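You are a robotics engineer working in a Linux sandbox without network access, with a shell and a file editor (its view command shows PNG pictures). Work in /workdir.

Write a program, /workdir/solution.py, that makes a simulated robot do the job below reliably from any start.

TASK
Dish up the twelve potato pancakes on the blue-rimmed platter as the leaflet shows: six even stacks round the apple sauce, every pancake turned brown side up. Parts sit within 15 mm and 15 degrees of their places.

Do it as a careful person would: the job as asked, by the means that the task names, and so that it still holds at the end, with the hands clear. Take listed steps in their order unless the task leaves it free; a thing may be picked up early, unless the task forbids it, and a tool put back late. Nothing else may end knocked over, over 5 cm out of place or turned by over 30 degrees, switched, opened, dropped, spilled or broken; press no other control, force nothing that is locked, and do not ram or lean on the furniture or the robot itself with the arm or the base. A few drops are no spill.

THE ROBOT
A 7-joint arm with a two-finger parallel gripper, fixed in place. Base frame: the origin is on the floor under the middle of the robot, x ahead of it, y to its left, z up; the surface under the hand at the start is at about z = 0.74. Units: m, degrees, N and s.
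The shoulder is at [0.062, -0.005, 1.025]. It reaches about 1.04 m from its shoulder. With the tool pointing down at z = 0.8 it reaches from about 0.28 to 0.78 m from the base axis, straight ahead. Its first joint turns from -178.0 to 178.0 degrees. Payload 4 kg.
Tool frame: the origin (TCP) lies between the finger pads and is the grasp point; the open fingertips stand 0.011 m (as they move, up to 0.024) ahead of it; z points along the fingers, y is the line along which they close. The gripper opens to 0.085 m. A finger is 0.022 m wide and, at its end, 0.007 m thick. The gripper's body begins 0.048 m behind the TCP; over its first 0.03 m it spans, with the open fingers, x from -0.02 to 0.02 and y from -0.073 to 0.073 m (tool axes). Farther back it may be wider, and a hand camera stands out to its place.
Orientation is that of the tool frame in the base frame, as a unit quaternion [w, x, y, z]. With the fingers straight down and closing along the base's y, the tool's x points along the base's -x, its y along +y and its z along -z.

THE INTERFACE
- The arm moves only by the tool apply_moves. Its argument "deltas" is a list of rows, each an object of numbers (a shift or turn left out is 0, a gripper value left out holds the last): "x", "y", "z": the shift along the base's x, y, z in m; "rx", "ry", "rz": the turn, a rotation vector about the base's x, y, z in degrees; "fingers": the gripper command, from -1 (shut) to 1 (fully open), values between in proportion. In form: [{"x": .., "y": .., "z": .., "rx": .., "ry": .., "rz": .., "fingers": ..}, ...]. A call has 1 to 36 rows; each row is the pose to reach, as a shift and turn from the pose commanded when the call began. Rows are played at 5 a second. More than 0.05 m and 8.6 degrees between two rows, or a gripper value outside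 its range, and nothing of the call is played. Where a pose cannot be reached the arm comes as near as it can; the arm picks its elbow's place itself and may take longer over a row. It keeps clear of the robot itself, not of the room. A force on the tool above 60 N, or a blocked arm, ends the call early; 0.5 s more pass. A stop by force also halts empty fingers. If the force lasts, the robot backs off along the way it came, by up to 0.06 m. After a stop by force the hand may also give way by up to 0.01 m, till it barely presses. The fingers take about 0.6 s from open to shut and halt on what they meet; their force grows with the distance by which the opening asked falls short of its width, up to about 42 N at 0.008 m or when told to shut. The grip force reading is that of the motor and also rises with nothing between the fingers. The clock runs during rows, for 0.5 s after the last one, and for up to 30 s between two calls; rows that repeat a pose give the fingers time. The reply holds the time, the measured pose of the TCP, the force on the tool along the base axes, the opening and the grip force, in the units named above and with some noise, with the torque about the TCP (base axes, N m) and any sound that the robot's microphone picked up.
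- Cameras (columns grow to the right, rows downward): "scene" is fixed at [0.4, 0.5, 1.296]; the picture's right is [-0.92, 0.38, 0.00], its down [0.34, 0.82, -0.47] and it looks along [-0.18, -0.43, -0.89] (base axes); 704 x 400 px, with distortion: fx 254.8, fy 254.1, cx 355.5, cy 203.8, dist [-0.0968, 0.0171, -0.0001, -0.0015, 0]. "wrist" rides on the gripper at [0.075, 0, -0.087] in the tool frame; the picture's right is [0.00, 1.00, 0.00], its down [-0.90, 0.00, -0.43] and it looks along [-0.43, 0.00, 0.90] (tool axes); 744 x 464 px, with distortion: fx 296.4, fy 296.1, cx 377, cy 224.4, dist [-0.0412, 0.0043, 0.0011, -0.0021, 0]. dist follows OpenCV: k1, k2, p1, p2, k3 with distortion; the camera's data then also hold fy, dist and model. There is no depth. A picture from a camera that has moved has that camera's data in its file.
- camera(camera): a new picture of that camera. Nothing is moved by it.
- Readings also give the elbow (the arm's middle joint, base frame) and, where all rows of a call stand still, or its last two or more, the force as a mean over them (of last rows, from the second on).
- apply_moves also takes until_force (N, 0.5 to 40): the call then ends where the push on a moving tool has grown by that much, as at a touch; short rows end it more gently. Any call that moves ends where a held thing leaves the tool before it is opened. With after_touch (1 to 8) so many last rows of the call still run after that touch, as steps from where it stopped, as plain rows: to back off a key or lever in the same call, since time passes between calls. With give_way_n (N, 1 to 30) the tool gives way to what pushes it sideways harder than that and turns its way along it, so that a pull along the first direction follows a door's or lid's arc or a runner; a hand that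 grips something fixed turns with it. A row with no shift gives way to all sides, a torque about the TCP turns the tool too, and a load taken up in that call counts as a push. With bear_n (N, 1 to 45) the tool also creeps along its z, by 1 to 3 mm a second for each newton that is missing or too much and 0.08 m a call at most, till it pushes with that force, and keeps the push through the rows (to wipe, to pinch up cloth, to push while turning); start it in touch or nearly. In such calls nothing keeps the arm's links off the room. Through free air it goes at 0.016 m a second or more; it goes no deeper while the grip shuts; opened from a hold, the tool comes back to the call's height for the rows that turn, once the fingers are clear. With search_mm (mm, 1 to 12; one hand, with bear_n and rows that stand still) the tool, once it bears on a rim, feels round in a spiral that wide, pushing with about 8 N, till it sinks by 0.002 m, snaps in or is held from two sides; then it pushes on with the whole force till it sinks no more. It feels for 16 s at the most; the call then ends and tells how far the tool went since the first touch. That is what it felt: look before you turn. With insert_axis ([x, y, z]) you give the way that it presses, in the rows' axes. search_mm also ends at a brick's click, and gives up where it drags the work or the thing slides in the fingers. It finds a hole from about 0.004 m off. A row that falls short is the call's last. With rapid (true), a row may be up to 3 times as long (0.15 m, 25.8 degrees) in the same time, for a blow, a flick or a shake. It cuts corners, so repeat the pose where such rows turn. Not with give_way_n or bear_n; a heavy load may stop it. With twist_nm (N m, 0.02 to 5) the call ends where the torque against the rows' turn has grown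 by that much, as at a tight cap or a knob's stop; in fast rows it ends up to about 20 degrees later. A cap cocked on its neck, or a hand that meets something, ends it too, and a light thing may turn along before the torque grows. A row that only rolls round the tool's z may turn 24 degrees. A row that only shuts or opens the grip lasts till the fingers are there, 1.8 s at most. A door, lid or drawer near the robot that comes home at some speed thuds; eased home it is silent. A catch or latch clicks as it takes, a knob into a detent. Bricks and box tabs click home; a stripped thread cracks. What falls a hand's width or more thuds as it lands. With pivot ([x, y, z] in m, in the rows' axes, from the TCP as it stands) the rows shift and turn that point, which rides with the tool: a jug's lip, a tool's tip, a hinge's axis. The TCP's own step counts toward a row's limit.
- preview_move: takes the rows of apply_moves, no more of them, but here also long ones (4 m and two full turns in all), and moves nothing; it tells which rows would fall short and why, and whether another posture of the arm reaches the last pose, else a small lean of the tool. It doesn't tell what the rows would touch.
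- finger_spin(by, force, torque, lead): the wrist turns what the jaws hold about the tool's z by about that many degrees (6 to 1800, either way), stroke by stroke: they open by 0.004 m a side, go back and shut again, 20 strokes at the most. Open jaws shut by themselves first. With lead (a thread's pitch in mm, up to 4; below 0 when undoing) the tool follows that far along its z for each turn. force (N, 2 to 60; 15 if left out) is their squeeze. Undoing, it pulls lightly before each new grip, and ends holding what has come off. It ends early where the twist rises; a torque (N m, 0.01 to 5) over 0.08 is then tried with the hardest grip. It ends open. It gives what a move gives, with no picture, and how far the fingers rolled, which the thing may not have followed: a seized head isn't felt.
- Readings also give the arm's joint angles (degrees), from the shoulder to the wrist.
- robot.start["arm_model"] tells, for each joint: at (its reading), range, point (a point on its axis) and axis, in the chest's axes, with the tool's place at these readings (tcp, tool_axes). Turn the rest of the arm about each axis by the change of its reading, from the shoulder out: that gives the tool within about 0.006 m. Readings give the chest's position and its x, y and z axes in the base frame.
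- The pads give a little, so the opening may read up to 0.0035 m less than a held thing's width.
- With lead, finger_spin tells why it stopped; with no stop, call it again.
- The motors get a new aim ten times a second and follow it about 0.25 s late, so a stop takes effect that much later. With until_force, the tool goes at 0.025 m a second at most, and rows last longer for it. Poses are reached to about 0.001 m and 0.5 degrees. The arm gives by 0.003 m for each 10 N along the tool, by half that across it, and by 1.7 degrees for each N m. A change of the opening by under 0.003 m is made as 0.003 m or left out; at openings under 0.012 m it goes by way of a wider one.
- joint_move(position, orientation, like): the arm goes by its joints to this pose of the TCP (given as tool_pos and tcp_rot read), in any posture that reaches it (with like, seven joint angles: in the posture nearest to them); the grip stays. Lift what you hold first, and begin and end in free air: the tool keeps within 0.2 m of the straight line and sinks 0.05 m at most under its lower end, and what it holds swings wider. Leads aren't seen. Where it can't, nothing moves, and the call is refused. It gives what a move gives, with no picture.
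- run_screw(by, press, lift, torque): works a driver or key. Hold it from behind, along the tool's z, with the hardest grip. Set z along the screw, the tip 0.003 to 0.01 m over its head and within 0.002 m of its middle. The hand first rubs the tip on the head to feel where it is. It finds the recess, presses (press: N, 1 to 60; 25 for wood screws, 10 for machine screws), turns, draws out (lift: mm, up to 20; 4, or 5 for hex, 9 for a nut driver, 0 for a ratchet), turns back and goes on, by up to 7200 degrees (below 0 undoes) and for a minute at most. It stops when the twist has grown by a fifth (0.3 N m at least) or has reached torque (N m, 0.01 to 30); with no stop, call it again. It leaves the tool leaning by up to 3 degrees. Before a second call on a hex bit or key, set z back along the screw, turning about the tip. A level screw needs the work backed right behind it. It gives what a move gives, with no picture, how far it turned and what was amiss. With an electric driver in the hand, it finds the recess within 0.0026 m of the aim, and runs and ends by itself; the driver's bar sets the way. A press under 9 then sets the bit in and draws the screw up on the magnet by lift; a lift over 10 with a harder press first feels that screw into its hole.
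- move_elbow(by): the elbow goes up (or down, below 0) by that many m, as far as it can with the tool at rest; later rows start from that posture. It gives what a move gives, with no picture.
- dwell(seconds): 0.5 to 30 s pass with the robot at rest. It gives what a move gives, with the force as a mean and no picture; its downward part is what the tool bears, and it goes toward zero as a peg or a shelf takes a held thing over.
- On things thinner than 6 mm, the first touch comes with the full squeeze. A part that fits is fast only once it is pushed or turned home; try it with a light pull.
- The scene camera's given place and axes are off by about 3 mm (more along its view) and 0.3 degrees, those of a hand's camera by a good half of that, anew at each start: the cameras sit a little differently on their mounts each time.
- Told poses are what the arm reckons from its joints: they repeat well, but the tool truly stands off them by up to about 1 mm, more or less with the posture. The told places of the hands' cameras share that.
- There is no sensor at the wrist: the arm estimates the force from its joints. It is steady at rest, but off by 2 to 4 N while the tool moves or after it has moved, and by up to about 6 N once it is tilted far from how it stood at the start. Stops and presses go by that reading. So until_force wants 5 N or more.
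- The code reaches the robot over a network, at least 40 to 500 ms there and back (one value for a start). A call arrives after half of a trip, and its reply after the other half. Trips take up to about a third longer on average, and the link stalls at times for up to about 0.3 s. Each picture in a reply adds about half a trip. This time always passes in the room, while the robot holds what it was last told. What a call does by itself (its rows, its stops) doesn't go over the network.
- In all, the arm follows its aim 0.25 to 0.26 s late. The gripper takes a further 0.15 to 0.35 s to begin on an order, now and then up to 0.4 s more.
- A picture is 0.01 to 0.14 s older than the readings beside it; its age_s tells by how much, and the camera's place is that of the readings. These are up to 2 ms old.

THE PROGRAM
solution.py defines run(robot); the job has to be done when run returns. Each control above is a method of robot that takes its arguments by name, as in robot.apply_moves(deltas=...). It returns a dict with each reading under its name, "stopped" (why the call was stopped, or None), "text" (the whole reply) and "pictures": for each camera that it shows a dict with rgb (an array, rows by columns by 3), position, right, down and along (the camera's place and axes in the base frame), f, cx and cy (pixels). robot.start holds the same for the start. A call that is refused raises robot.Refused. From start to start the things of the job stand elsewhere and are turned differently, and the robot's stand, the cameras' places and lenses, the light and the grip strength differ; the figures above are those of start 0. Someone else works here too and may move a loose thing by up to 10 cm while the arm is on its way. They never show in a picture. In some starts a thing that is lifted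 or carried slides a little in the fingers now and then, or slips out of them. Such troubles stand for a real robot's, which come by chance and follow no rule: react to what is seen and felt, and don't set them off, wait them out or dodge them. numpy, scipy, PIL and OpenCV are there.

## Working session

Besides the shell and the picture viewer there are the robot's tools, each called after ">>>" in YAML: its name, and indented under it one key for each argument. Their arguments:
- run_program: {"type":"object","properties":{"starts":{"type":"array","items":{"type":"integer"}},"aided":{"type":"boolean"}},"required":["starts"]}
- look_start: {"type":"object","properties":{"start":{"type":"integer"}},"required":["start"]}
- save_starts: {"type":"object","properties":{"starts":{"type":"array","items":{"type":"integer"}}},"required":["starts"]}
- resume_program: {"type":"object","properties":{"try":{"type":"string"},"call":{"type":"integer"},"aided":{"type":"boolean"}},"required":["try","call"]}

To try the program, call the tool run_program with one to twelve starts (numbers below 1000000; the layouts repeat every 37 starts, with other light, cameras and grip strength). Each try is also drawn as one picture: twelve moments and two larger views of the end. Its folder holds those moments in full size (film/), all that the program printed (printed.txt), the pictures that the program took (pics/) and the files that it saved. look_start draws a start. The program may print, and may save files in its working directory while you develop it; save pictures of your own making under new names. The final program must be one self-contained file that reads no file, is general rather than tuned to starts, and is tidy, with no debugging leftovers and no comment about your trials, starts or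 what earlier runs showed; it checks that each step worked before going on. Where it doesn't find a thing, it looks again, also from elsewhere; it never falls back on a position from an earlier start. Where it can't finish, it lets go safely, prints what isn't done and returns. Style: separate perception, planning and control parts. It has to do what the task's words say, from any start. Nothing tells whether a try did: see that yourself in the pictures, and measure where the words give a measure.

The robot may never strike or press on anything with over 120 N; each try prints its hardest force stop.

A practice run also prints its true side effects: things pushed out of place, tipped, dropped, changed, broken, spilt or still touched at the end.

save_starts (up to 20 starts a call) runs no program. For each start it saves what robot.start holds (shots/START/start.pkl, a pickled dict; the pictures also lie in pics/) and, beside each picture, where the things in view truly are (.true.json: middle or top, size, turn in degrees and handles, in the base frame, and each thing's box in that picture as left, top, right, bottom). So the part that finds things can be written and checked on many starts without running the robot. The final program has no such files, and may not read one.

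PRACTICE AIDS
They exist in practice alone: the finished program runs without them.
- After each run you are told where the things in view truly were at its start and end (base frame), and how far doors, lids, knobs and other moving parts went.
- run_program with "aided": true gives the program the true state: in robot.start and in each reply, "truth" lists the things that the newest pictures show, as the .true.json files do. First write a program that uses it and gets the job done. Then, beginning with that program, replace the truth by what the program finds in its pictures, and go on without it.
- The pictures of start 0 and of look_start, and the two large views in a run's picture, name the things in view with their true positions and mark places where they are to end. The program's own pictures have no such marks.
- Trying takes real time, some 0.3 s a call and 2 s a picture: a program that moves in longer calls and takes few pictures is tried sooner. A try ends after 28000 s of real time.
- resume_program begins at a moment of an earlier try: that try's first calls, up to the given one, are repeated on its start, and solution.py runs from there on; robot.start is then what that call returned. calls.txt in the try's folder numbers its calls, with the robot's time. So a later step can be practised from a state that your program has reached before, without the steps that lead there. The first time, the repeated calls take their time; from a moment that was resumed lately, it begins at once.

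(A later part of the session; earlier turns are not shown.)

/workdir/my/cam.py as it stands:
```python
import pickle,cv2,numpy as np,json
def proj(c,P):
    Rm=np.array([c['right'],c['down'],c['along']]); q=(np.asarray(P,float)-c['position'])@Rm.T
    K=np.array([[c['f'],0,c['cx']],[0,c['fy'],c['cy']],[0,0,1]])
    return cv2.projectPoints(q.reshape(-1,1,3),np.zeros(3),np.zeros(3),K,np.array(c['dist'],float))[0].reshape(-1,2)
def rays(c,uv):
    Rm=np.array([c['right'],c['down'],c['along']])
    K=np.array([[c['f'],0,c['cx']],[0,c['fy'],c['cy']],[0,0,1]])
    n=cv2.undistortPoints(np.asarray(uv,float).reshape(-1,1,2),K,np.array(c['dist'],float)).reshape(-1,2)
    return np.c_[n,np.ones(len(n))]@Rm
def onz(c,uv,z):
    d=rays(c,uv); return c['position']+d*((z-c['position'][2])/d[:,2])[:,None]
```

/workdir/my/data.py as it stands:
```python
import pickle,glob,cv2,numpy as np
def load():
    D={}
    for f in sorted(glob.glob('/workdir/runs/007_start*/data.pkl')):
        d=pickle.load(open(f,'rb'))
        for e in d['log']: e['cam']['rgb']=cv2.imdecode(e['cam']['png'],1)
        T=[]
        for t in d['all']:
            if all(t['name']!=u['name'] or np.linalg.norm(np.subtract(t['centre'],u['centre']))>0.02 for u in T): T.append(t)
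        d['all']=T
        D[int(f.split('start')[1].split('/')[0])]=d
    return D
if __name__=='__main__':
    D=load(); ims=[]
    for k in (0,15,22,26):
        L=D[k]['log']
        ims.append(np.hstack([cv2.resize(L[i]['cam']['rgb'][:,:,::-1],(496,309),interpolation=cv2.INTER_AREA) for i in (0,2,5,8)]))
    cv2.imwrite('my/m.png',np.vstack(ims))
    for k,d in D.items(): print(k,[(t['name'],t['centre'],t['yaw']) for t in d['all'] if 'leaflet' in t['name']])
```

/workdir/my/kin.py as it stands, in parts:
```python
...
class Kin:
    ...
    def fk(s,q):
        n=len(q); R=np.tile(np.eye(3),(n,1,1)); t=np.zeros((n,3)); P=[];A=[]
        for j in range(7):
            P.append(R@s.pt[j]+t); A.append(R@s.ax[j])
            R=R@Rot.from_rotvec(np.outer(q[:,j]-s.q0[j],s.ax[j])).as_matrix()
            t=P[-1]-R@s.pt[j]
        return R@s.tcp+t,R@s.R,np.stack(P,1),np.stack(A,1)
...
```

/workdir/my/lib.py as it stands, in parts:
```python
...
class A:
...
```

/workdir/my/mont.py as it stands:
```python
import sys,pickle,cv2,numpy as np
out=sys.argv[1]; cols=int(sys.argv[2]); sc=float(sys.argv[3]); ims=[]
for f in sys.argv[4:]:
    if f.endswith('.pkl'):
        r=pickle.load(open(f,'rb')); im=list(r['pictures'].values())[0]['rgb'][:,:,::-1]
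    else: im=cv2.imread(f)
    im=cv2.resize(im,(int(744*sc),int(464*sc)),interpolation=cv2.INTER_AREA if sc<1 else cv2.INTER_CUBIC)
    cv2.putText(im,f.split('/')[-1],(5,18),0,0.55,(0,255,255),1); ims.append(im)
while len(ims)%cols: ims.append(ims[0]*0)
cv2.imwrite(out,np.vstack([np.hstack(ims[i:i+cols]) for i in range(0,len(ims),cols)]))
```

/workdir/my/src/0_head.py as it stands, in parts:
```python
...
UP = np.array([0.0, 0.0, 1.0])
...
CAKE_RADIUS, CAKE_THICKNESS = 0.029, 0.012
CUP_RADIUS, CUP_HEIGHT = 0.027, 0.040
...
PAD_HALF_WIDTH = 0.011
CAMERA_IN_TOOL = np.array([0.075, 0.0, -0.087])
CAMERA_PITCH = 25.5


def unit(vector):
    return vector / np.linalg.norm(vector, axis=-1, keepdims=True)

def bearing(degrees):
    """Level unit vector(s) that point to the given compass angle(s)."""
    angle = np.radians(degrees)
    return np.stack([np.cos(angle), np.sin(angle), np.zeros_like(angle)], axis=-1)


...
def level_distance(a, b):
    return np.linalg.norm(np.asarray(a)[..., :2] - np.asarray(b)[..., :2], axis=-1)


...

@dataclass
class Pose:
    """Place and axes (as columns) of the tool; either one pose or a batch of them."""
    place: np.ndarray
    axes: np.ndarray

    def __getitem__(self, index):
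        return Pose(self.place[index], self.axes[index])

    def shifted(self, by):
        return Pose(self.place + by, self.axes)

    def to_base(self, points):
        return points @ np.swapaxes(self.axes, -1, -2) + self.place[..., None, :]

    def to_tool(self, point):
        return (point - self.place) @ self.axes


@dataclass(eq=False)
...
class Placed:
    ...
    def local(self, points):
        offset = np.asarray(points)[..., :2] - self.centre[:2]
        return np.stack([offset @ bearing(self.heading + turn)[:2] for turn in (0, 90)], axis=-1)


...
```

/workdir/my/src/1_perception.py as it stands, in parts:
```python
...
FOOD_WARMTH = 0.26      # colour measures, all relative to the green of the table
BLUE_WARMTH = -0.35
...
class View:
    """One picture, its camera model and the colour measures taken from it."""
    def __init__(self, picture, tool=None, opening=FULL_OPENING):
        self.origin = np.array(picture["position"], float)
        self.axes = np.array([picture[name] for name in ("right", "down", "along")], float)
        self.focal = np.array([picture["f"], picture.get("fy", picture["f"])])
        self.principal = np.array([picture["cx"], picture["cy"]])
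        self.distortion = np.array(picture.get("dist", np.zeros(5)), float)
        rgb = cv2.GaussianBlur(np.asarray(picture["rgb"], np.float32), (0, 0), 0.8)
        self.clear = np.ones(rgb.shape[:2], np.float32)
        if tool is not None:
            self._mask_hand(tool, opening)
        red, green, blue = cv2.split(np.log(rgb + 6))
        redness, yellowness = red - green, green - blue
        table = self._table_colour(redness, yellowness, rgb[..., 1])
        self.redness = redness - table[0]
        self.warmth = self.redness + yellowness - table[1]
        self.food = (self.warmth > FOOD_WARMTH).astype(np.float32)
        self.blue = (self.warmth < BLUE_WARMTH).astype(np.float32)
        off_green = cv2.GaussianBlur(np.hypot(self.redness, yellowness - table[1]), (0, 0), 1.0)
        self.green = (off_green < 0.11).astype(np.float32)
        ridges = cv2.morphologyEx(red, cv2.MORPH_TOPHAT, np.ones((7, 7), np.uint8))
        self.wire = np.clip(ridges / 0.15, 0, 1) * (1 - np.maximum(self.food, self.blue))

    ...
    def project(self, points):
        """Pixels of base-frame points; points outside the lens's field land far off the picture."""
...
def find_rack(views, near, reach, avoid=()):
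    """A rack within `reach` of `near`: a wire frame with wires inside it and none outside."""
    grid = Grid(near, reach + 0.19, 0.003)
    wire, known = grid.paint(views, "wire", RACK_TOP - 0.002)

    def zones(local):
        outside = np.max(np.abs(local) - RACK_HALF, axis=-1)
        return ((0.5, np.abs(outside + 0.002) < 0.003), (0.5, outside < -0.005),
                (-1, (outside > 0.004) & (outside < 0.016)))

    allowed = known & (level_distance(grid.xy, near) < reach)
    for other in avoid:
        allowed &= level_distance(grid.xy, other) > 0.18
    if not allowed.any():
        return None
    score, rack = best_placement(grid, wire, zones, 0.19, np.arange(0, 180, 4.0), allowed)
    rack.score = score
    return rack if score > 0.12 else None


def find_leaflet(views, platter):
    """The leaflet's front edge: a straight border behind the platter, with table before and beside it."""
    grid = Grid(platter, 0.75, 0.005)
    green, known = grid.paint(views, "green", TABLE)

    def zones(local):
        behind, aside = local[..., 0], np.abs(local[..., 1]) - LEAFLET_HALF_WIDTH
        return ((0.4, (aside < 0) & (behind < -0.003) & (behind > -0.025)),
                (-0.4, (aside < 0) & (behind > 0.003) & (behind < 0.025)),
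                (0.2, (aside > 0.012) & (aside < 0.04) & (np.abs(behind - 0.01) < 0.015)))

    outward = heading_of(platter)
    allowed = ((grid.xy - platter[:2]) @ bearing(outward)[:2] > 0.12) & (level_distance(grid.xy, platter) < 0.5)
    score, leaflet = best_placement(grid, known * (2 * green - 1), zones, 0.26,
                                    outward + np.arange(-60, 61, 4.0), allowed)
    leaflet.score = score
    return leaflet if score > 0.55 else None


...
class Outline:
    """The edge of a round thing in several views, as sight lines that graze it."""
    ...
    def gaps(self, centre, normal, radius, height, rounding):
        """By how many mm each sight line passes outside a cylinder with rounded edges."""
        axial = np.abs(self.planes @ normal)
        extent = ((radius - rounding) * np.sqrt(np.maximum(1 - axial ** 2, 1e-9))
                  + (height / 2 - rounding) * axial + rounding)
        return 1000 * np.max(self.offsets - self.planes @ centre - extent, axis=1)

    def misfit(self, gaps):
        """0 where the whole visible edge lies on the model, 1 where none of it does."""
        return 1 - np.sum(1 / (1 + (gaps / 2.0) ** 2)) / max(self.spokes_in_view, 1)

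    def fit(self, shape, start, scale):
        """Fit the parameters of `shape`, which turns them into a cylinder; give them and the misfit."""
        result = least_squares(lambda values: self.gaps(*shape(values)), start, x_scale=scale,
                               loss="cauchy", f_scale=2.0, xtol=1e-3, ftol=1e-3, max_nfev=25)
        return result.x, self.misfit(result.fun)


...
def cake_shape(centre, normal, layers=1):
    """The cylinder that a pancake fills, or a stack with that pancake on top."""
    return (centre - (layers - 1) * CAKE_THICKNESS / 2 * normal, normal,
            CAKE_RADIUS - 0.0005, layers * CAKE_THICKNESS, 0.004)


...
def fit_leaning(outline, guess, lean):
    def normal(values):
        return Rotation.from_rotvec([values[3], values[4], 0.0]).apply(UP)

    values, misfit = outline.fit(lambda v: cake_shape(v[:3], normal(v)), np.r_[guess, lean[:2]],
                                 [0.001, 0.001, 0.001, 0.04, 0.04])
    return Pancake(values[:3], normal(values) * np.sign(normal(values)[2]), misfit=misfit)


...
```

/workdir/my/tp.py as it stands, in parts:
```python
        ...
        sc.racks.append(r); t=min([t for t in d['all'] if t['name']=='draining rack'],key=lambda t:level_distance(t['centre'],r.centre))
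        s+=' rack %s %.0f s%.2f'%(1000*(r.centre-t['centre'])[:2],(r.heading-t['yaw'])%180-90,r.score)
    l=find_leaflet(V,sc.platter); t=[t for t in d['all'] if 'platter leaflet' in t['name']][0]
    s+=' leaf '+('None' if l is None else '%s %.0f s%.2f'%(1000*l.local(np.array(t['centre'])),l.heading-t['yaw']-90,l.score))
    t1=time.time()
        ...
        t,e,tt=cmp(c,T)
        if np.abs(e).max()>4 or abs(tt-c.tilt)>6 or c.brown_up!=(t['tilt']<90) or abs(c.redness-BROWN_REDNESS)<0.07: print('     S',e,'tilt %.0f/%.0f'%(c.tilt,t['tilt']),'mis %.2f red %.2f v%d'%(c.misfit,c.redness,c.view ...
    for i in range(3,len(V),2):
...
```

View /workdir/my/m.png

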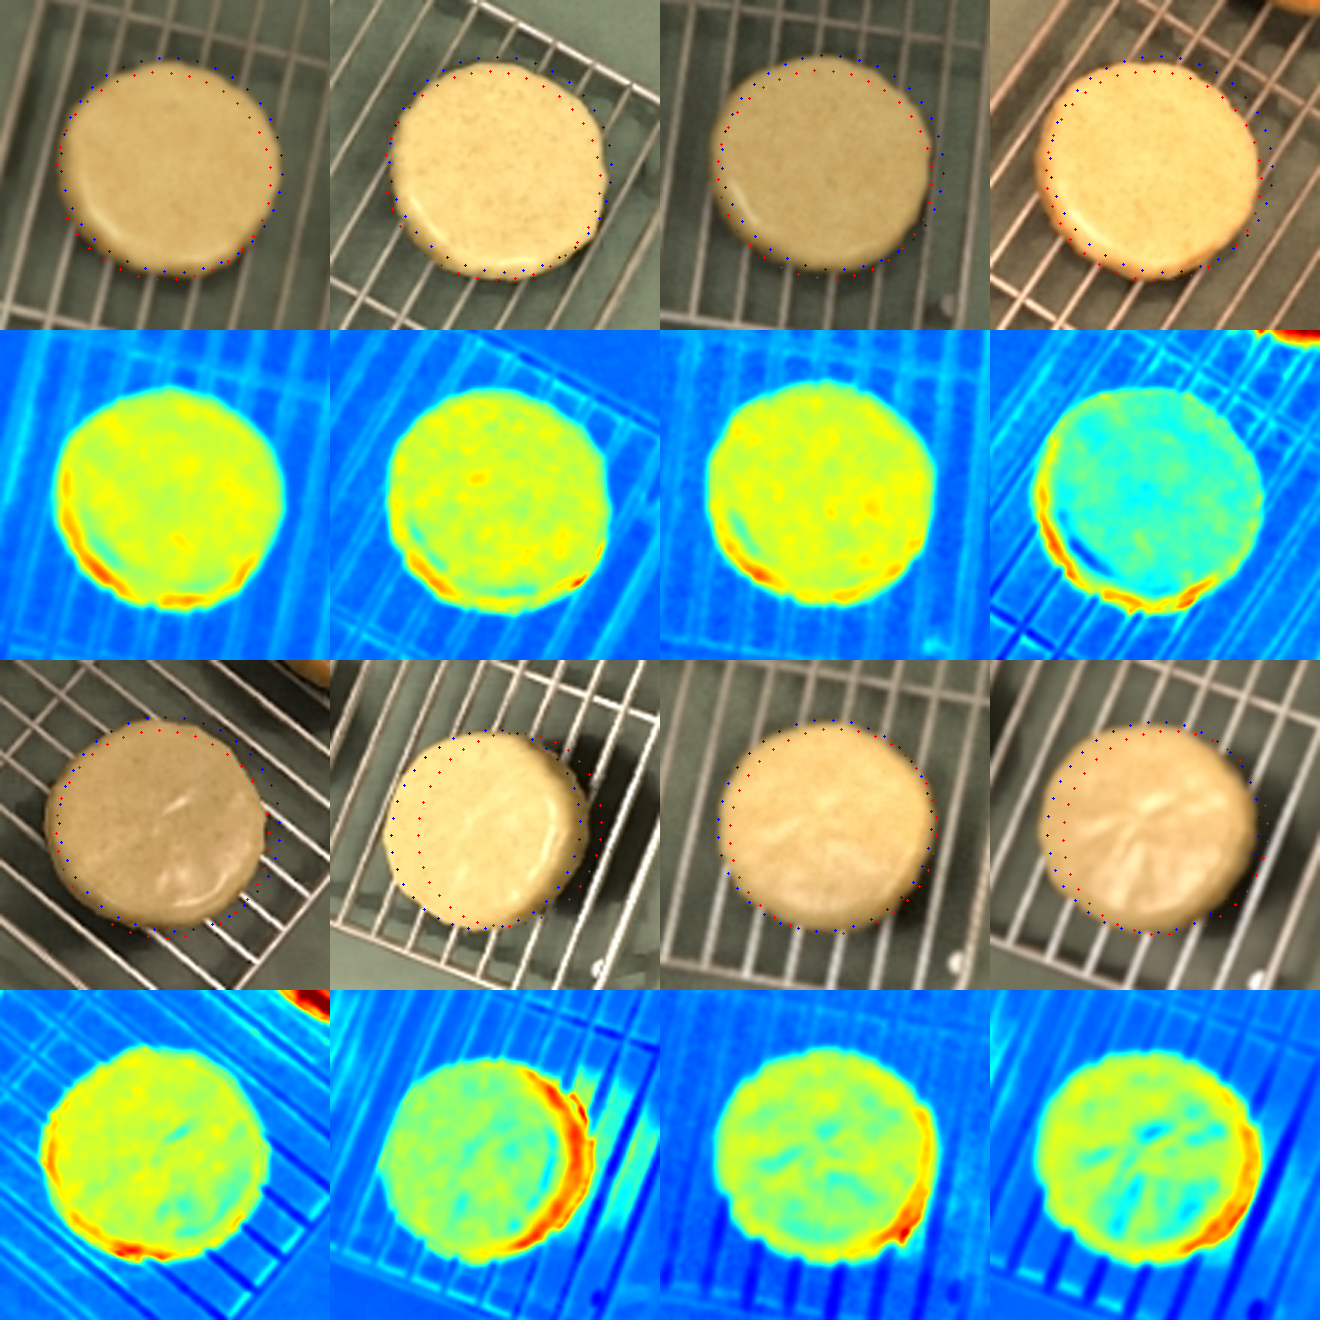

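```bash
cd /workdir && cat > my/prof.py <<'EOF'
import sys,time; sys.path.insert(0,'/workdir/my')
from data import load
exec(open('my/src/0_head.py').read()+open('my/src/1_perception.py').read())
np.set_printoptions(precision=1,suppress=True,linewidth=200)
D=load()
def mk(e): return View(e['cam'],Pose(e['p'],e['R']),e['opening'])
for k,d in D.items():
    V=[mk(e) for e in d['log']]; T=[t for t in d['all'] if 'fried' in t['name'] and t['tilt'] in (0,180)]
    for i in range(3,len(V),2):
        for t in T:
            c=np.array(t['centre'])
            if level_distance(c,d['log'][i]['target']['centre'])>0.1: continue
            o=Outline(V[i:i+2],c,food_membership)
            if len(o)<80: continue
            f=lambda v:o.gaps(v[:3],UP,v[3],0,0)
            r=least_squares(f,np.r_[c,0.029],x_scale=0.001,loss='cauchy',f_scale=2)
            print(k,t['tilt'],'%.3f'%c[2],1000*(r.x[:3]-c),'r %.1f rms %.2f'%(1000*r.x[3],np.sqrt(np.mean(r.fun**2))), t['size'])
EOF
python3 my/prof.py | sort -k2,2n -k1,1n
```

```text
0 0 0.764 [-0.1 -0.8  0.8] r 30.1 rms 0.69 [0.058, 0.058, 0.012]
0 0 0.764 [-0.3 -0.7 -0.1] r 29.4 rms 0.47 [0.058, 0.058, 0.012]
5 0 0.746 [ 2.  -0.5  0.9] r 29.3 rms 0.57 [0.058, 0.058, 0.012]
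5 0 0.764 [2.1 0.5 1.3] r 30.3 rms 1.13 [0.058, 0.058, 0.012]
12 0 0.746 [-1.4 -0.8 -0.8] r 29.3 rms 0.51 [0.058, 0.058, 0.012]
12 0 0.764 [-0.4 -0.6 -1.7] r 30.1 rms 2.01 [0.058, 0.058, 0.012]
12 0 0.764 [-1.  -1.  -0.4] r 29.2 rms 0.58 [0.058, 0.058, 0.012]
14 0 0.746 [ 3.1  0.  -4.5] r 29.9 rms 0.54 [0.058, 0.058, 0.012]
15 0 0.746 [ 0.2  0.6 -2.2] r 29.9 rms 0.44 [0.058, 0.058, 0.012]
15 0 0.764 [-0.2  2.7 -4.2] r 31.1 rms 0.92 [0.058, 0.058, 0.012]
15 0 0.764 [-0.4  1.2 -1.4] r 29.7 rms 0.61 [0.058, 0.058, 0.012]
15 0 0.764 [-1.   0.1 -3.1] r 30.3 rms 0.76 [0.058, 0.058, 0.012]
15 0 0.764 [-3.   0.4 -2.2] r 30.2 rms 6.05 [0.058, 0.058, 0.012]
19 0 0.746 [ 2.7  0.5 -0. ] r 29.5 rms 0.49 [0.058, 0.058, 0.012]
19 0 0.764 [-0.1  2.5  6.1] r 29.0 rms 0.64 [0.058, 0.058, 0.012]
19 0 0.764 [2.7 5.9 5. ] r 29.7 rms 0.84 [0.058, 0.058, 0.012]
22 0 0.746 [0.6 0.6 3.9] r 29.3 rms 0.52 [0.058, 0.058, 0.012]
22 0 0.764 [ -55.7 -188.8  224.5] r 4.0 rms 0.41 [0.058, 0.058, 0.012]
26 0 0.746 [0.6 2.5 0.1] r 29.5 rms 1.58 [0.058, 0.058, 0.012]
26 0 0.764 [ -30.2 -103.7  178. ] r 7.9 rms 0.37 [0.058, 0.058, 0.012]
31 0 0.746 [0.1 3.2 0.5] r 29.4 rms 0.54 [0.058, 0.058, 0.012]
31 0 0.764 [ -13.1 -135.6  226.1] r 2.1 rms 0.22 [0.058, 0.058, 0.012]
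31 0 0.764 [ 111.6 -169.3  243.4] r 0.2 rms 0.09 [0.058, 0.058, 0.012]
32 0 0.746 [-0.   0.1  1.7] r 29.1 rms 0.53 [0.058, 0.058, 0.012]
32 0 0.764 [ 0.3  1.2 -0.1] r 30.2 rms 0.91 [0.058, 0.058, 0.012]
0 180 0.764 [ 0.9  0.6 -1.6] r 30.7 rms 0.44 [0.058, 0.058, 0.012]
5 180 0.764 [ 1.2 -0.4  2.1] r 30.5 rms 1.08 [0.058, 0.058, 0.012]
12 180 0.764 [ 0.9 -0.3 -1.8] r 30.6 rms 0.77 [0.058, 0.058, 0.012]
14 180 0.764 [-1.4  2.  -0.6] r 30.7 rms 0.69 [0.058, 0.058, 0.012]
15 180 0.764 [-1.4  1.8 -4. ] r 31.2 rms 2.87 [0.058, 0.058, 0.012]
19 180 0.764 [2.8 2.1 2.1] r 29.7 rms 0.61 [0.058, 0.058, 0.012]
22 180 0.764 [  24.5 -240.9  260.6] r 0.3 rms 0.19 [0.058, 0.058, 0.012]
26 180 0.764 [ 23.8 -72.1 214.8] r 3.3 rms 0.43 [0.058, 0.058, 0.012]
31 180 0.764 [ 60.4 -95.1 243.7] r 0.2 rms 0.10 [0.058, 0.058, 0.012]
32 180 0.764 [ 0.8  1.7 -0.1] r 30.7 rms 0.83 [0.058, 0.058, 0.012]
32 180 0.764 [0.1 0.6 0.7] r 30.1 rms 0.65 [0.058, 0.058, 0.012]
```

```bash
cd /workdir && ls runs/006_start0 runs/005_start0 runs/004_start0 && python3 - <<'EOF'
import pickle,glob,cv2,numpy as np
fs=sorted(glob.glob('runs/006_start0/p*.pkl'))
print(len(fs))
r=pickle.load(open(fs[-1],'rb'))
print(r.keys()); print([t for t in r['truth'] if 'fried' in t['name']][:3])
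print({k:v for k,v in r['pictures']['wrist'].items() if k!='rgb'})
EOF
python3 my/mont.py my/m2.png 4 0.5 $(ls runs/006_start0/p*.pkl | tail -16)
```

```text
runs/004_start0:
calls.txt
film
film.png
p00.pkl
p01.pkl
p02.pkl
p03.pkl
p04.pkl
p05.pkl
p06.pkl
p07.pkl
p08.pkl
p09.pkl
p10.pkl
p11.pkl
p12.pkl
p13.pkl
p14.pkl
pics
printed.txt
solution.py

runs/005_start0:
calls.txt
film
film.png
front.pkl
p00.pkl
p01.pkl
p02.pkl
p03.pkl
p04.pkl
p05.pkl
p06.pkl
p07.pkl
p08.pkl
p09.pkl
pics
printed.txt
side.pkl
side2.pkl
solution.py

runs/006_start0:
calls.txt
film
film.png
p00.pkl
p01.pkl
p02.pkl
p03.pkl
p04.pkl
p05.pkl
p06.pkl
p07.pkl
p08.pkl
p09.pkl
p10.pkl
p11.pkl
p12.pkl
p13.pkl
p14.pkl
p15.pkl
p16.pkl
p17.pkl
p18.pkl
p19.pkl
p20.pkl
p21.pkl
p22.pkl
p23.pkl
p24.pkl
p25.pkl
p26.pkl
p27.pkl
p28.pkl
p29.pkl
p30.pkl
p31.pkl
p32.pkl
p33.pkl
p34.pkl
p35.pkl
pics
printed.txt
solution.py
36
dict_keys(['stopped', 'text', 'taken', 'truth', 'pictures'])
[{'name': 'fried potato pancake', 'centre': [0.197, 0.349, 0.764], 'size': [0.058, 0.058, 0.012], 'yaw': -39.0, 'tilt': 0, 'foot_top_z': [0.758, 0.77]}, {'name': 'fried potato pancake', 'centre': [0.299, 0.306, 0.764], 'size': [0.058, 0.058, 0.012], 'yaw': 77.0, 'tilt': 0, 'foot_top_z': [0.758, 0.77]}, {'name': 'fried potato pancake', 'centre': [0.253, 0.418, 0.764], 'size': [0.058, 0.058, 0.012], 'yaw': 55.0, 'tilt': 180, 'foot_top_z': [0.758, 0.77]}]
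{'position': array([0.7064, 0.1302, 0.9482]), 'right': array([ 0.9386, -0.3452,  0.0037]), 'down': array([-0.3134, -0.8473,  0.429 ]), 'along': array([-0.1449, -0.4038, -0.9033]), 'f': 296.4, 'cx': 377.0, 'cy': 224.4, 'fy': 296.1, 'dist': array([-0.0412,  0.0043,  0.0011, -0.0021,  0.    ]), 'model': 'radial', 'age_s': 0.014}
```

```bash
cd /workdir && python3 - <<'EOF'
import pickle,numpy as np
from scipy.spatial.transform import Rotation as Rot
np.set_printoptions(precision=4,suppress=True,linewidth=200)
exec(open('my/lib.py').read()+open('my/kin.py').read())
for n in (0,22):
    s=pickle.load(open(f'shots/{n}/start.pkl','rb'))
    print({k:v for k,v in s.items() if k not in('pictures','text','arm_model')})
    print(s['arm_model'].keys(), s['arm_model']['range'])
    k=Kin(s); p,R,P,A=k.fk(np.zeros((1,7)))
    print(np.c_[P[0],A[0]]); print(p,R)
P=np.array([pickle.load(open(f'shots/{n}/start.pkl','rb'))['chest position'] for n in range(37)]); print(P.min(0),P.max(0))
EOF
```

```text
{'stopped': None, 'time_s': 0.0, 'tool_pos': [0.5259, -0.0459, 1.0302], 'tcp_rot': [0.0, 0.0, 1.0, 0.0], 'force': [0.0, 0.0, 0.0], 'torque': [0.0, 0.0, 0.0], 'opening': 0.0851, 'grasp_force': 0.1, 'joint angles': [16.4, 24.4, 34.1, 81.7, -13.7, 78.0, -161.9], 'elbow': [0.2318, 0.0438, 1.406], 'chest position': [-0.0, 0.0001, 1.0248], 'chest axes': [[1.0, 0.0, 0.0], [0.0, 1.0, 0.0], [0.0, 0.0, 1.0]]}
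dict_keys(['at', 'range', 'point', 'axis', 'slides', 'tcp', 'tool_axes']) [[-175.0, 175.0], [-126.0, 126.0], [-175.0, 175.0], [2.0, 145.0], [-175.0, 175.0], [-117.0, 117.0], [-175.0, 175.0]]
[[ 0.06    0.0001  0.8964  0.      0.      1.    ]
 [ 0.06   -0.0053  1.0248 -0.0001  1.      0.    ]
 [ 0.06   -0.0117  1.2352 -0.     -0.     -1.    ]
 [ 0.06   -0.0053  1.4456  0.      1.     -0.    ]
 [ 0.06    0.0011  1.654  -0.     -0.0001 -1.    ]
 [ 0.06    0.0013  1.7599  0.      1.     -0.    ]
 [ 0.0601  0.0014  1.9274  0.     -0.     -1.    ]]
[[0.0601 0.0014 2.0694]] [[[-1.     -0.0007 -0.0002]
  [ 0.0007 -1.     -0.0008]
  [-0.0002 -0.0008  1.    ]]]
{'stopped': None, 'time_s': 0.0, 'tool_pos': [0.396, 0.2765, 0.9812], 'tcp_rot': [0.0, 0.0, 1.0, 0.0], 'force': [0.0, 0.0, 0.0], 'torque': [0.0, 0.0, 0.0], 'opening': 0.0851, 'grasp_force': 0.0, 'joint angles': [28.9, 21.5, -14.5, 93.0, 5.8, 66.2, 135.2], 'elbow': [0.1958, 0.0689, 1.4168], 'chest position': [0.0001, -0.0001, 1.0247], 'chest axes': [[1.0, 0.0004, 0.0], [-0.0004, 1.0, 0.0], [0.0, 0.0, 1.0]]}
dict_keys(['at', 'range', 'point', 'axis', 'slides', 'tcp', 'tool_axes']) [[-175.0, 175.0], [-126.0, 126.0], [-175.0, 175.0], [2.0, 145.0], [-175.0, 175.0], [-117.0, 117.0], [-175.0, 175.0]]
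[[ 0.0601 -0.0001  0.8963  0.      0.      1.    ]
 [ 0.0601 -0.0054  1.0247 -0.0004  1.      0.    ]
 [ 0.0602 -0.0118  1.2351 -0.      0.     -1.    ]
 [ 0.0602 -0.0054  1.4455 -0.0005  1.      0.    ]
 [ 0.0602  0.0009  1.6539 -0.0002  0.     -1.    ]
 [ 0.0602  0.0011  1.7598 -0.0005  1.      0.    ]
 [ 0.0602  0.0013  1.9273 -0.0001  0.     -1.    ]]
[[0.0602 0.0013 2.0693]] [[[-1.      0.0011 -0.0001]
  [-0.0011 -1.     -0.0002]
  [-0.0001 -0.0002  1.    ]]]
[-0.0001 -0.0003  1.0246] [0.0002 0.0003 1.025 ]
```

View /workdir/start0/pics/000_scene.png

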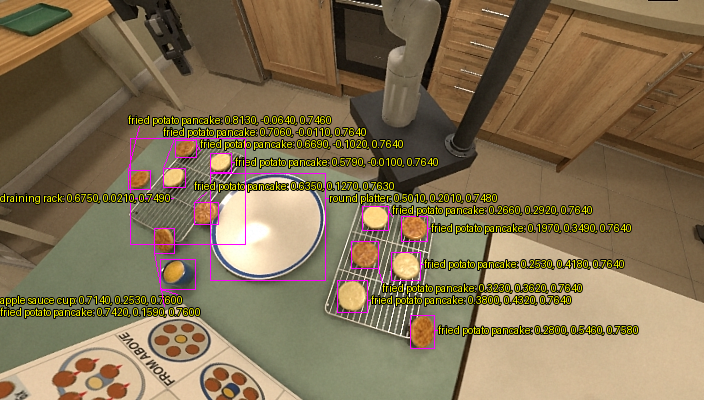

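```bash
cd /workdir && ls runs/007_start22/film runs/007_start22/pics | head -30; cat runs/007_start22/calls.txt | head -12; python3 my/mont.py my/m.png 3 0.65 runs/007_start22/film/$(ls runs/007_start22/film | sed -n 3p) runs/007_start0/film/$(ls runs/007_start0/film | sed -n 3p) runs/007_start14/film/$(ls runs/007_start14/film | sed -n 3p) shots/1/pics/000_scene.png shots/2/pics/000_scene.png shots/3/pics/000_scene.png 2>&1 | tail -1; ls shots/1 shots/1/pics
```

```text
runs/007_start22/film:
00_0s.png
01_10s.png
02_16s.png
03_16s.png
04_22s.png
05_28s.png
06_34s.png
07_39s.png
08_45s.png
09_45s.png
10_52s.png
11_53s.png

runs/007_start22/pics:
000_scene.json
000_scene.png
000_wrist.json
000_wrist.png
003_wrist.json
003_wrist.png
005_wrist.json
005_wrist.png
007_wrist.json
007_wrist.png
012_wrist.json
012_wrist.png
015_wrist.json
015_wrist.png
018_wrist.json
1 10.2 s joint_move
2 10.4 s camera
3 12.5 s apply_moves
4 12.6 s camera
5 14.6 s apply_moves
6 14.8 s camera
7 15.1 s preview_move
8 16.0 s apply_moves
9 19.8 s apply_moves
10 20.0 s camera
11 21.8 s apply_moves
12 21.9 s camera
shots/1:
pics
start.pkl

shots/1/pics:
000_scene.json
000_scene.png
000_scene.true.json
000_wrist.json
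000_wrist.png
000_wrist.true.json
```

View /workdir/my/m.png

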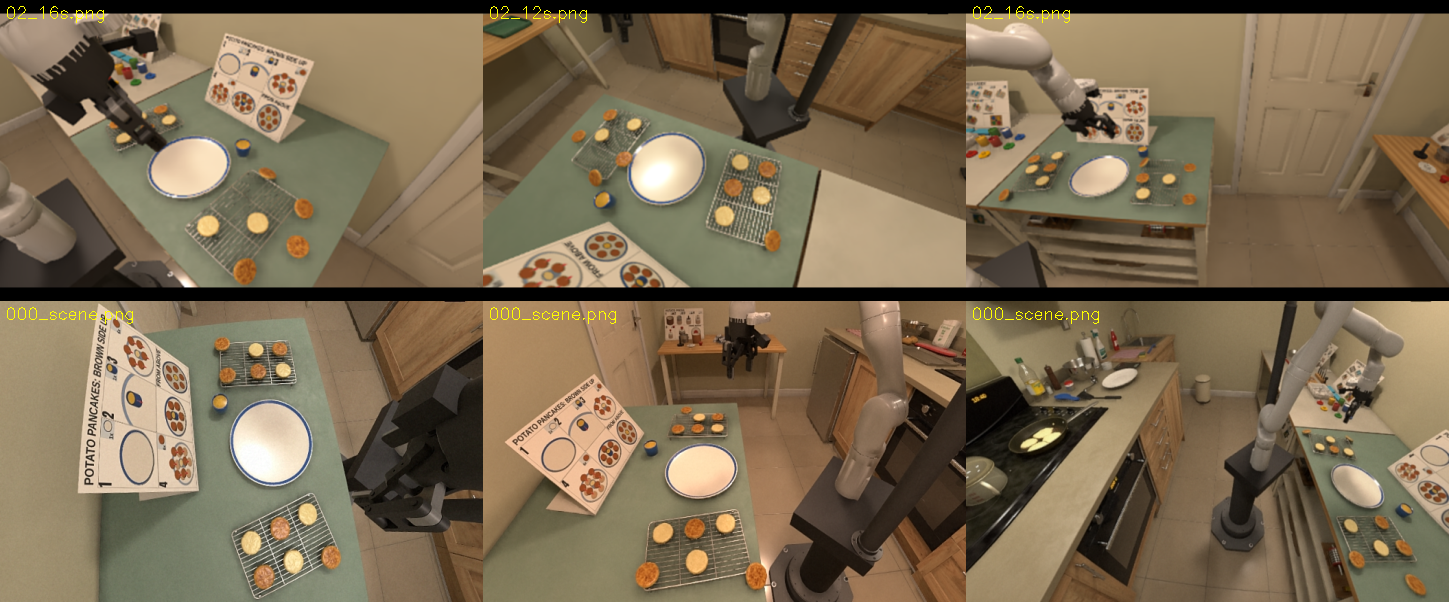

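```bash
cd /workdir && python3 - <<'EOF'
import pickle,numpy as np,cv2
for n,px in ((0,(460,148)),(2,((855-483)/0.65/744*704,(549-301)/0.65/464*400))):
    c=pickle.load(open(f'shots/{n}/start.pkl','rb'))['pictures']['scene']
    K=np.array([[c['f'],0,c['cx']],[0,c['fy'],c['cy']],[0,0,1]])
    u=cv2.undistortPoints(np.array([[px]],float),K,np.array(c['dist']))[0,0]
    d=u[0]*np.array(c['right'])+u[1]*np.array(c['down'])+np.array(c['along']); o=np.array(c['position'])
    print(n,o+d*(0.74-o[2])/d[2], c['rgb'].shape)
EOF
cat my/leaf.py | head -40
```

```text
0 [-0.05654309  0.17660254  0.74      ] (400, 704, 3)
2 [-0.03505639  0.19764928  0.74      ] (400, 704, 3)
import sys; sys.path.insert(0,'my')
from cam import *
c=pickle.load(open('runs/004_start0/p12.pkl','rb'))['pictures']['wrist']
uv=(np.array([[1553,1285],[1909,1343]])-[1338,1251])/0.9
B=onz(c,uv,0.74); print(B,np.linalg.norm(B[0]-B[1]))
u=(B[0]-B[1]); u/=np.linalg.norm(u); v=np.array([-u[1],u[0],0]); v*=np.sign(v@B[0])
for lean in (15,20,25,30,35,40):
    w=v*np.sin(np.radians(lean))+np.array([0,0,np.cos(np.radians(lean))]); n=np.cross(u,w)
    d=rays(c,(np.array([[1519,1555],[1907,1592],[1580,1592]])-[1338,1251])/0.9)
    P=c['position']+d*(((B[0]-c['position'])@n)/(d@n))[:,None]
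    print(lean,np.round((P-B[1])@u,3),np.round((P-B[1])@w,3),P[:,2].round(3))
lean=25
w=v*np.sin(np.radians(lean))+np.array([0,0,np.cos(np.radians(lean))])
A,Bb=np.meshgrid(np.linspace(-0.01,0.43,1320),np.linspace(0.30,-0.01,930))
P=B[1]+A.reshape(-1,1)*u+Bb.reshape(-1,1)*w
m=proj(c,P).reshape(*A.shape,2).astype(np.float32)
im=cv2.remap(c['rgb'][:,:,::-1],m[...,0],m[...,1],cv2.INTER_CUBIC)
cv2.imwrite('my/m.png',im)
f=im.astype(float)+1; red=((f[...,2]/f[...,1])>1.6).astype(np.uint8)
n,l,st,ce=cv2.connectedComponentsWithStats(red)
Q=np.array([ce[i] for i in range(1,n) if st[i,4]>1000 and ce[i][0]>880 and ce[i][1]>520]); print(Q, [st[i,2:4] for i in range(1,n) if st[i,4]>1000 and ce[i][0]>880 and ce[i][1]>520]); print(Q.mean(0),np.linalg.norm(Q-Q.mean(0),axis=1))
dark=(f[...,2]<90)&(A>0.28)&(Bb<0.125)&(Bb>0.006)&(A<0.41); ys,xs=np.nonzero(dark); r=np.hypot(xs-Q.mean(0)[0],ys-Q.mean(0)[1]); print(np.histogram(r,bins=np.arange(130,190,3)))
```

View /workdir/my/leaf.png

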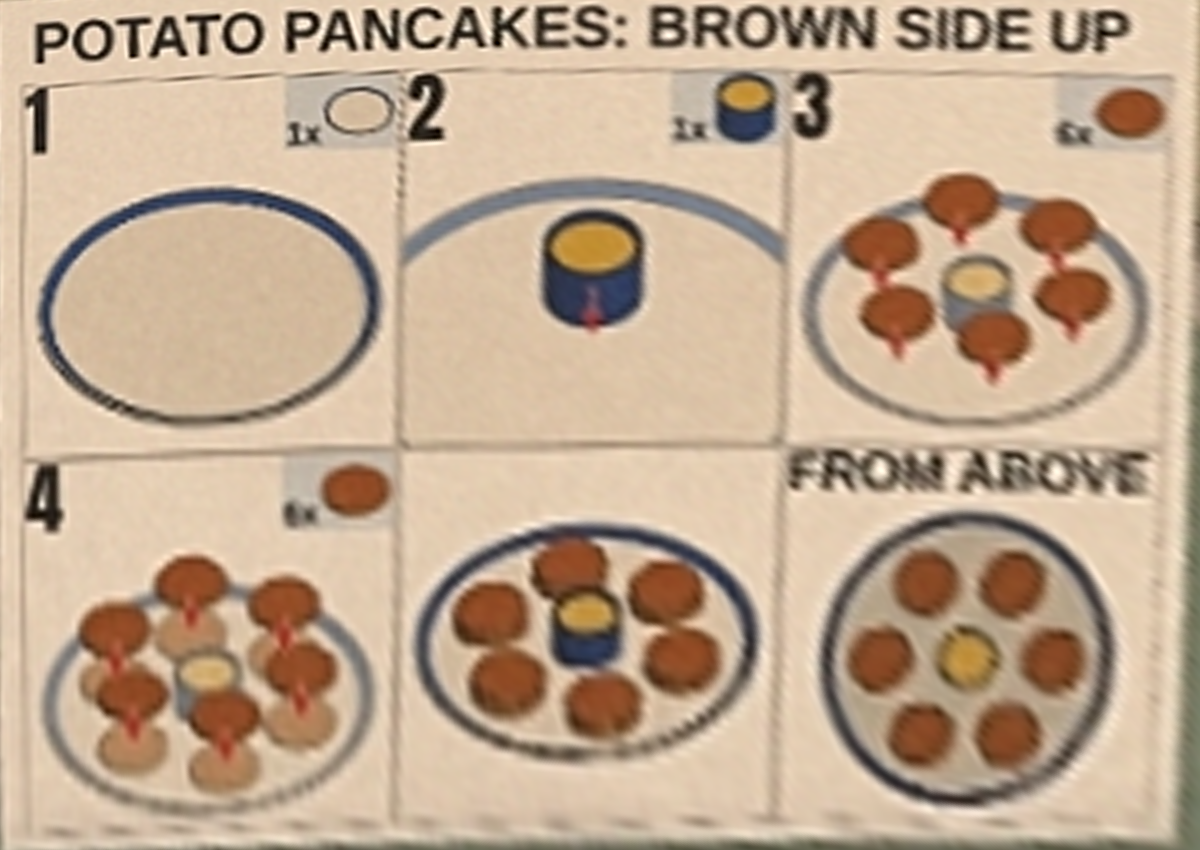

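```bash
cd /workdir && python3 - <<'EOF'
import re
h=open('my/src/0_head.py').read()
h=h.replace('''CAMERA_IN_TOOL = np.array([0.075, 0.0, -0.087])
CAMERA_PITCH = 25.5
''','''CAMERA_IN_TOOL = np.array([0.075, 0.0, -0.087])


class Setback(Exception):
    """A step did not work out; the job looks again and goes on from what it sees."""
''')
h=h.replace('''@dataclass
class Pose:''','''def hand_axes(heading, tilt):
    """Tool axes, as columns: pointing down, camera toward `heading`, then leaned to raise the camera."""
    heading, tilt = np.broadcast_arrays(heading, np.radians(tilt))
    ahead, sin, cos = bearing(heading), np.sin(tilt)[..., None], np.cos(tilt)[..., None]
    x, z = cos * ahead + sin * UP, sin * ahead - cos * UP
    return np.stack([x, np.cross(z, x), z], axis=-1)


@dataclass
class Pose:''')
h=h.replace('''
    def to_tool(self, point):
        return (point - self.place) @ self.axes
''','''

@dataclass
class Hold:
    """How a thing sits in the hand: its middle in the tool frame, and the hand's tilt that levels it."""
    centre: np.ndarray
    tilt: float
    is_cup: bool = False

    @property
    def normal(self):
        return hand_axes(0.0, self.tilt)[2]

    def rim(self):
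        """Points round the thing's upper and lower edge, in the tool frame."""
        radius, height = (CUP_RADIUS, CUP_HEIGHT) if self.is_cup else (CAKE_RADIUS, CAKE_THICKNESS)
        ring = radius * bearing(np.arange(0, 360, 30))
        return self.centre + np.vstack([ring + height / 2 * UP, ring - height / 2 * UP]) @ hand_axes(0.0, self.tilt)
''')
open('my/src/0_head.py','w').write(h)

p=open('my/src/1_perception.py').read()
p=p.replace('''        self.warmth = self.redness + yellowness - table[1]
        self.food = (self.warmth > FOOD_WARMTH).astype(np.float32)
        self.blue = (self.warmth < BLUE_WARMTH).astype(np.float32)
        off_green = cv2.GaussianBlur(np.hypot(self.redness, yellowness - table[1]), (0, 0), 1.0)
''','''        yellowness = yellowness - table[1]
        self.warmth = self.redness + yellowness
        burnt_out = rgb[..., 0] > 240       # red is cut off there, so go by the other two colours
        self.warmth[burnt_out] = np.maximum(self.warmth, np.maximum(1.6 * yellowness, -0.2))[burnt_out]
        self.food = (self.warmth > FOOD_WARMTH).astype(np.float32)
        self.blue = (self.warmth < BLUE_WARMTH).astype(np.float32)
        off_green = cv2.GaussianBlur(np.hypot(self.redness, yellowness), (0, 0), 1.0)
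''')
p=p.replace("    rack.score = score\n","").replace("    leaflet.score = score\n","")
p=p.replace('''    def misfit(self, gaps):
        """0 where the whole visible edge lies on the model, 1 where none of it does."""
        return 1 - np.sum(1 / (1 + (gaps / 2.0) ** 2)) / max(self.spokes_in_view, 1)

    def fit(self, shape, start, scale):
        """Fit the parameters of `shape`, which turns them into a cylinder; give them and the misfit."""
        result = least_squares(lambda values: self.gaps(*shape(values)), start, x_scale=scale,
                               loss="cauchy", f_scale=2.0, xtol=1e-3, ftol=1e-3, max_nfev=25)
        return result.x, self.misfit(result.fun)
''','''    def fit(self, shape, start, scale, firmness=0.0):
        """Fit the values that `shape` turns into a cylinder; `firmness` ties them to their start.

        Blur makes bright things look a little larger, so a common swell is fitted too.  Gives the
        values and the misfit: 0 where all the visible edge lies on the model, 1 where none does.
        """
        def residuals(steps):
            gaps = self.gaps(*shape(start + scale * steps[1:])) - steps[0]
            return np.r_[gaps / np.sqrt(1 + (gaps / 2.0) ** 2), 1.5 * steps[0], firmness * steps[1:]]

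        result = least_squares(residuals, np.zeros(len(start) + 1), xtol=1e-3, ftol=1e-3, max_nfev=30)
        agreement = np.sum(1 - (result.fun[:len(self)] / 2.0) ** 2)
        return start + scale * result.x[1:], 1 - agreement / max(self.spokes_in_view, 1)
''')
p=p.replace("CAKE_RADIUS - 0.0005, layers * CAKE_THICKNESS, 0.004)","CAKE_RADIUS + 0.0005, layers * CAKE_THICKNESS, 0.004)")
p=p.replace("[0.001, 0.001, 0.001, 0.04, 0.04])","np.array([0.001, 0.001, 0.001, 0.04, 0.04]))")
open('my/src/1_perception.py','w').write(p)
t=open('my/tp.py').read()
t=t.replace("%.0f s%.2f'%(1000*(r.centre-t['centre'])[:2],(r.heading-t['yaw'])%180-90,r.score)","%.0f'%(1000*(r.centre-t['centre'])[:2],(r.heading-t['yaw'])%180-90)").replace("%.0f s%.2f'%(1000*l.local(np.array(t['centre'])),l.heading-t['yaw']-90,l.score)","%.0f'%(1000*l.local(np.array(t['centre'])),l.heading-t['yaw']-90)")
t=t.replace("if np.abs(e).max()>4 or","if np.abs(e).max()>7 or")
open('my/tp.py','w').write(t)
EOF
python3 my/tp.py
```

```text
0 platter [ 1.1 -1.4] rack [ 3.1 -2.4] 0 rack [ 0.1 -2.4] 1 leaf [92.2 -8.3] -0 cup None 13 t 1.5 2.2
     S [ -72.8 -101.6  -17.9] tilt 23/180 mis 0.53 red 0.20 v2
     C [ 0.5 -0.2  1. ] tilt 0/4 mis 0.10 red 0.55 v2
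     C [ 1.7 -0.3 -2.2] tilt 37/36 mis 0.03 red 0.55 v2
     cup [ 0.9 -0.3  0.9] 0
     C [-0.1 -0.2  0. ] tilt 0/180 mis 0.07 red 0.21 v2
     C [ 0.9 -0.2 -2.4] tilt 30/30 mis 0.07 red 0.54 v2
12 platter [-0.2 -0.7] rack [-0.2 -0.7] 0 rack [-0.2  1.3] 0 leaf [94.9 -1.9] 2 cup [1.3 1.4 1.7] 12 t 1.2 2.3
     C [-2.1 -0.8  0. ] tilt 0/0 mis 0.09 red 0.50 v2
     cup [ 0.7 -1.1 -1.5] 0
     C [ 0.4 -1.4  0. ] tilt 0/180 mis 0.13 red 0.21 v2
14 platter [-0.4  3.1] rack [-0.4  3.1] 0 rack [-1.4  2.1] 0 leaf [92.8 -3.2] 1 cup [-1.2  4.   6.9] 14 t 1.3 3.0
     S [-6.5  6.4 -7.4] tilt 21/24 mis 0.16 red 0.51 v2
     S [ -18.4 -279.     9.5] tilt 75/180 mis 0.38 red 0.20 v2
     S [-135.1  -36.5  -19.4] tilt 92/180 mis 0.49 red 0.21 v2
     C [ 3.2 -0.  -5.4] tilt 2/0 mis 0.06 red 0.54 v2
     C [ 0.8  3.1 -1.8] tilt 37/38 mis 0.05 red 0.56 v2
     cup [-0.5  1.4  3.6] 0
     C [-1.7  1.2  0. ] tilt 0/180 mis 0.09 red 0.21 v2
     C [-2.1  1.5 -1.7] tilt 26/24 mis 0.04 red 0.53 v2
15 platter [-3.  2.] rack [-3.  1.] 0 rack [-3.  4.] -1 leaf [93.5 -6. ] 1 cup None 14 t 1.4 2.6
     S [ 10.3 143.2  25.6] tilt 30/0 mis 0.19 red 0.28 v3
     S [ -29.7 -189.7   -7. ] tilt 44/180 mis 0.52 red 0.21 v2
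     C [-1.1  0.5  0. ] tilt 0/0 mis 0.11 red 0.54 v2
     cup [-2.   2.2  2. ] 0
     C [-1.3  1.9 -5.5] tilt 3/180 mis 0.12 red 0.01 v2
19 platter [2.9 1.7] rack [1.9 0.7] 0 rack [ 1.9 -0.3] 0 leaf [92.9 -1.8] 0 cup None 14 t 1.3 2.9
     S [99.5 72.1 23.9] tilt 27/0 mis 0.17 red 0.34 v3
     S [ 53.7 145.   -6.3] tilt 121/180 mis 0.52 red 0.42 v2
     C [2.5 0.8 0. ] tilt 0/0 mis 0.06 red 0.54 v2
     C [2.8 1.8 0. ] tilt 0/180 mis 0.08 red 0.21 v2
     cup [2.4 1.5 0.6] 0
     C [ 0.9  1.9 -1.9] tilt 38/38 mis 0.05 red 0.54 v2
22 platter [2.1 0.9] rack [ 1.1 -2.1] 0 rack [2.1 3.9] 0 leaf [90.1 -5.3] 1 cup [ 2.1  0.1 10.1] 13 t 1.3 3.2
     S [-235.2  109.5  -19.3] tilt 44/180 mis 0.49 red 0.21 v2
     C [0.7 0.1 1.3] tilt 40/41 mis 0.07 red 0.53 v2
     C [ 1.4 -0.2  0. ] tilt 0/0 mis 0.10 red 0.53 v2
     C [0.8 0.6 3.6] tilt 27/26 mis 0.03 red 0.55 v2
     cup [0.4 0.5 5.2] 0
     C [-0.5  1.6  0. ] tilt 0/180 mis 0.17 red 0.17 v2
26 platter [0.5 1.9] rack [-1.5  1.9] 0 rack [1.5 2.9] 0 leaf None cup None 9 t 1.4 3.3
     C [0.4 2.5 0. ] tilt 0/0 mis 0.11 red 0.47 v2
     C [ 0.   1.6 -0.1] tilt 36/32 mis 0.08 red 0.54 v2
     cup [ 0.3  2.6 26.3] 0
     C [-0.1  0.1  0. ] tilt 0/180 mis 0.12 red 0.19 v2
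     C [-1.6  1.7 -4.7] tilt 38/37 mis 0.07 red 0.53 v2
31 platter [-2.6  4.1] rack [-5.6  3.1] 0 rack [-0.6  4.1] 1 leaf [ 92.5 -31.2] -1 cup None 12 t 1.3 3.1
     C [-0.2  3.2  0. ] tilt 0/0 mis 0.05 red 0.52 v2
     C [-0.2  2.6  1. ] tilt 0/5 mis 0.10 red 0.55 v2
     cup [-1.3  3.2  0.6] 0
     C [-1.8  1.5  0. ] tilt 0/180 mis 0.11 red 0.20 v2
32 platter [0.4 1.7] rack [2.4 0.7] 0 rack [-1.6  3.7] 0 leaf [90.  -8.7] -0 cup [0.7 3.5 6.7] 12 t 1.3 1.5
     C [0.3 0.1 0. ] tilt 0/0 mis 0.07 red 0.49 v2
     C [-0.2  1.1  0.1] tilt 29/27 mis 0.05 red 0.54 v2
     cup [-0.   1.   3.1] 0
     C [0.6 1.2 0. ] tilt 0/180 mis 0.10 red 0.22 v2
     C [-0.2  0.6 -0.1] tilt 31/34 mis 0.05 red 0.53 v2
5 platter [0.6 0.6] rack [ 1.6 -0.4] 0 rack [-0.4  0.6] 1 leaf [93.4 -5. ] -0 cup [1.7 0.5 4.5] 13 t 1.4 2.6
     S [98.6 24.1 19.8] tilt 6/29 mis 0.03 red 0.34 v3
     C [ 2.  -0.5  0. ] tilt 0/0 mis 0.07 red 0.53 v2
     C [ 1.8 -0.6 -0.2] tilt 30/29 mis 0.06 red 0.53 v2
     cup [ 1.8 -0.2  2. ] 0
     C [1.6 0.4 0. ] tilt 0/180 mis 0.09 red 0.22 v2
     C [ 3.6  3.9 -5.2] tilt 29/31 mis 0.05 red 0.51 v2
```

```bash
cd /workdir && python3 - <<'EOF'
import sys,glob,json; sys.path.insert(0,'/workdir/my')
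from data import load
exec(open('my/src/0_head.py').read()+open('my/src/1_perception.py').read())
S=set()
for f in glob.glob('shots/*/pics/*.true.json'):
    j=json.load(open(f)); j=j if isinstance(j,list) else j.get('things',j)
    for t in j:
        if 'fried' in t['name'] and t['tilt'] not in (0,180): S.add((t['tilt'],t['centre'][2],tuple(t['foot_top_z'])))
print([(a,b,round(1000*(b-0.029*np.sin(np.radians(a))-0.006*np.cos(np.radians(a))-0.74),1)) for a,b,c in sorted(S)][::2])
D=load()
def mk(e): return View(e['cam'],Pose(e['p'],e['R']),e['opening'])
cols=[]
for k in (15,19,5,26):
    d=D[k]; c=np.array([t['centre'] for t in d['all'] if 'sauce cup' in t['name']][0])
    e=d['log'][1]; v=mk(e); px=v.project(c[None])[0].astype(int); x0,y0=np.maximum(px-40,0)
    crop=lambda im: cv2.resize(im[y0:y0+80,x0:x0+80],(240,240),interpolation=cv2.INTER_CUBIC)
    cols.append(np.vstack([crop(e['cam']['rgb'])[:,:,::-1],cv2.applyColorMap(np.clip(crop(v.warmth)*120+120,0,255).astype(np.uint8),cv2.COLORMAP_JET)]))
e=D[26]['log'][1]; v=mk(e)
big=np.vstack([cv2.resize(e['cam']['rgb'][:,:,::-1],(480,300)),cv2.resize(cv2.applyColorMap(np.clip(v.warmth*120+120,0,255).astype(np.uint8),cv2.COLORMAP_JET),(480,300))])
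cv2.imwrite('my/m.png',np.hstack([np.vstack([np.hstack(cols),np.zeros((120,960,3),np.uint8)]),big]))
EOF
```

```text
[(4, 0.763, np.float64(15.0)), (22, 0.755, np.float64(-1.4)), (24, 0.756, np.float64(-1.3)), (26, 0.756, np.float64(-2.1)), (27, 0.757, np.float64(-1.5)), (27, 0.757, np.float64(-1.5)), (28, 0.757, np.float64(-1.9)), (29, 0.757, np.float64(-2.3)), (30, 0.758, np.float64(-1.7)), (31, 0.758, np.float64(-2.1)), (31, 0.758, np.float64(-2.1)), (34, 0.759, np.float64(-2.2)), (34, 0.759, np.float64(-2.2)), (35, 0.759, np.float64(-2.5)), (36, 0.76, np.float64(-1.9)), (37, 0.76, np.float64(-2.2)), (38, 0.76, np.float64(-2.6)), (40, 0.761, np.float64(-2.2))]
```

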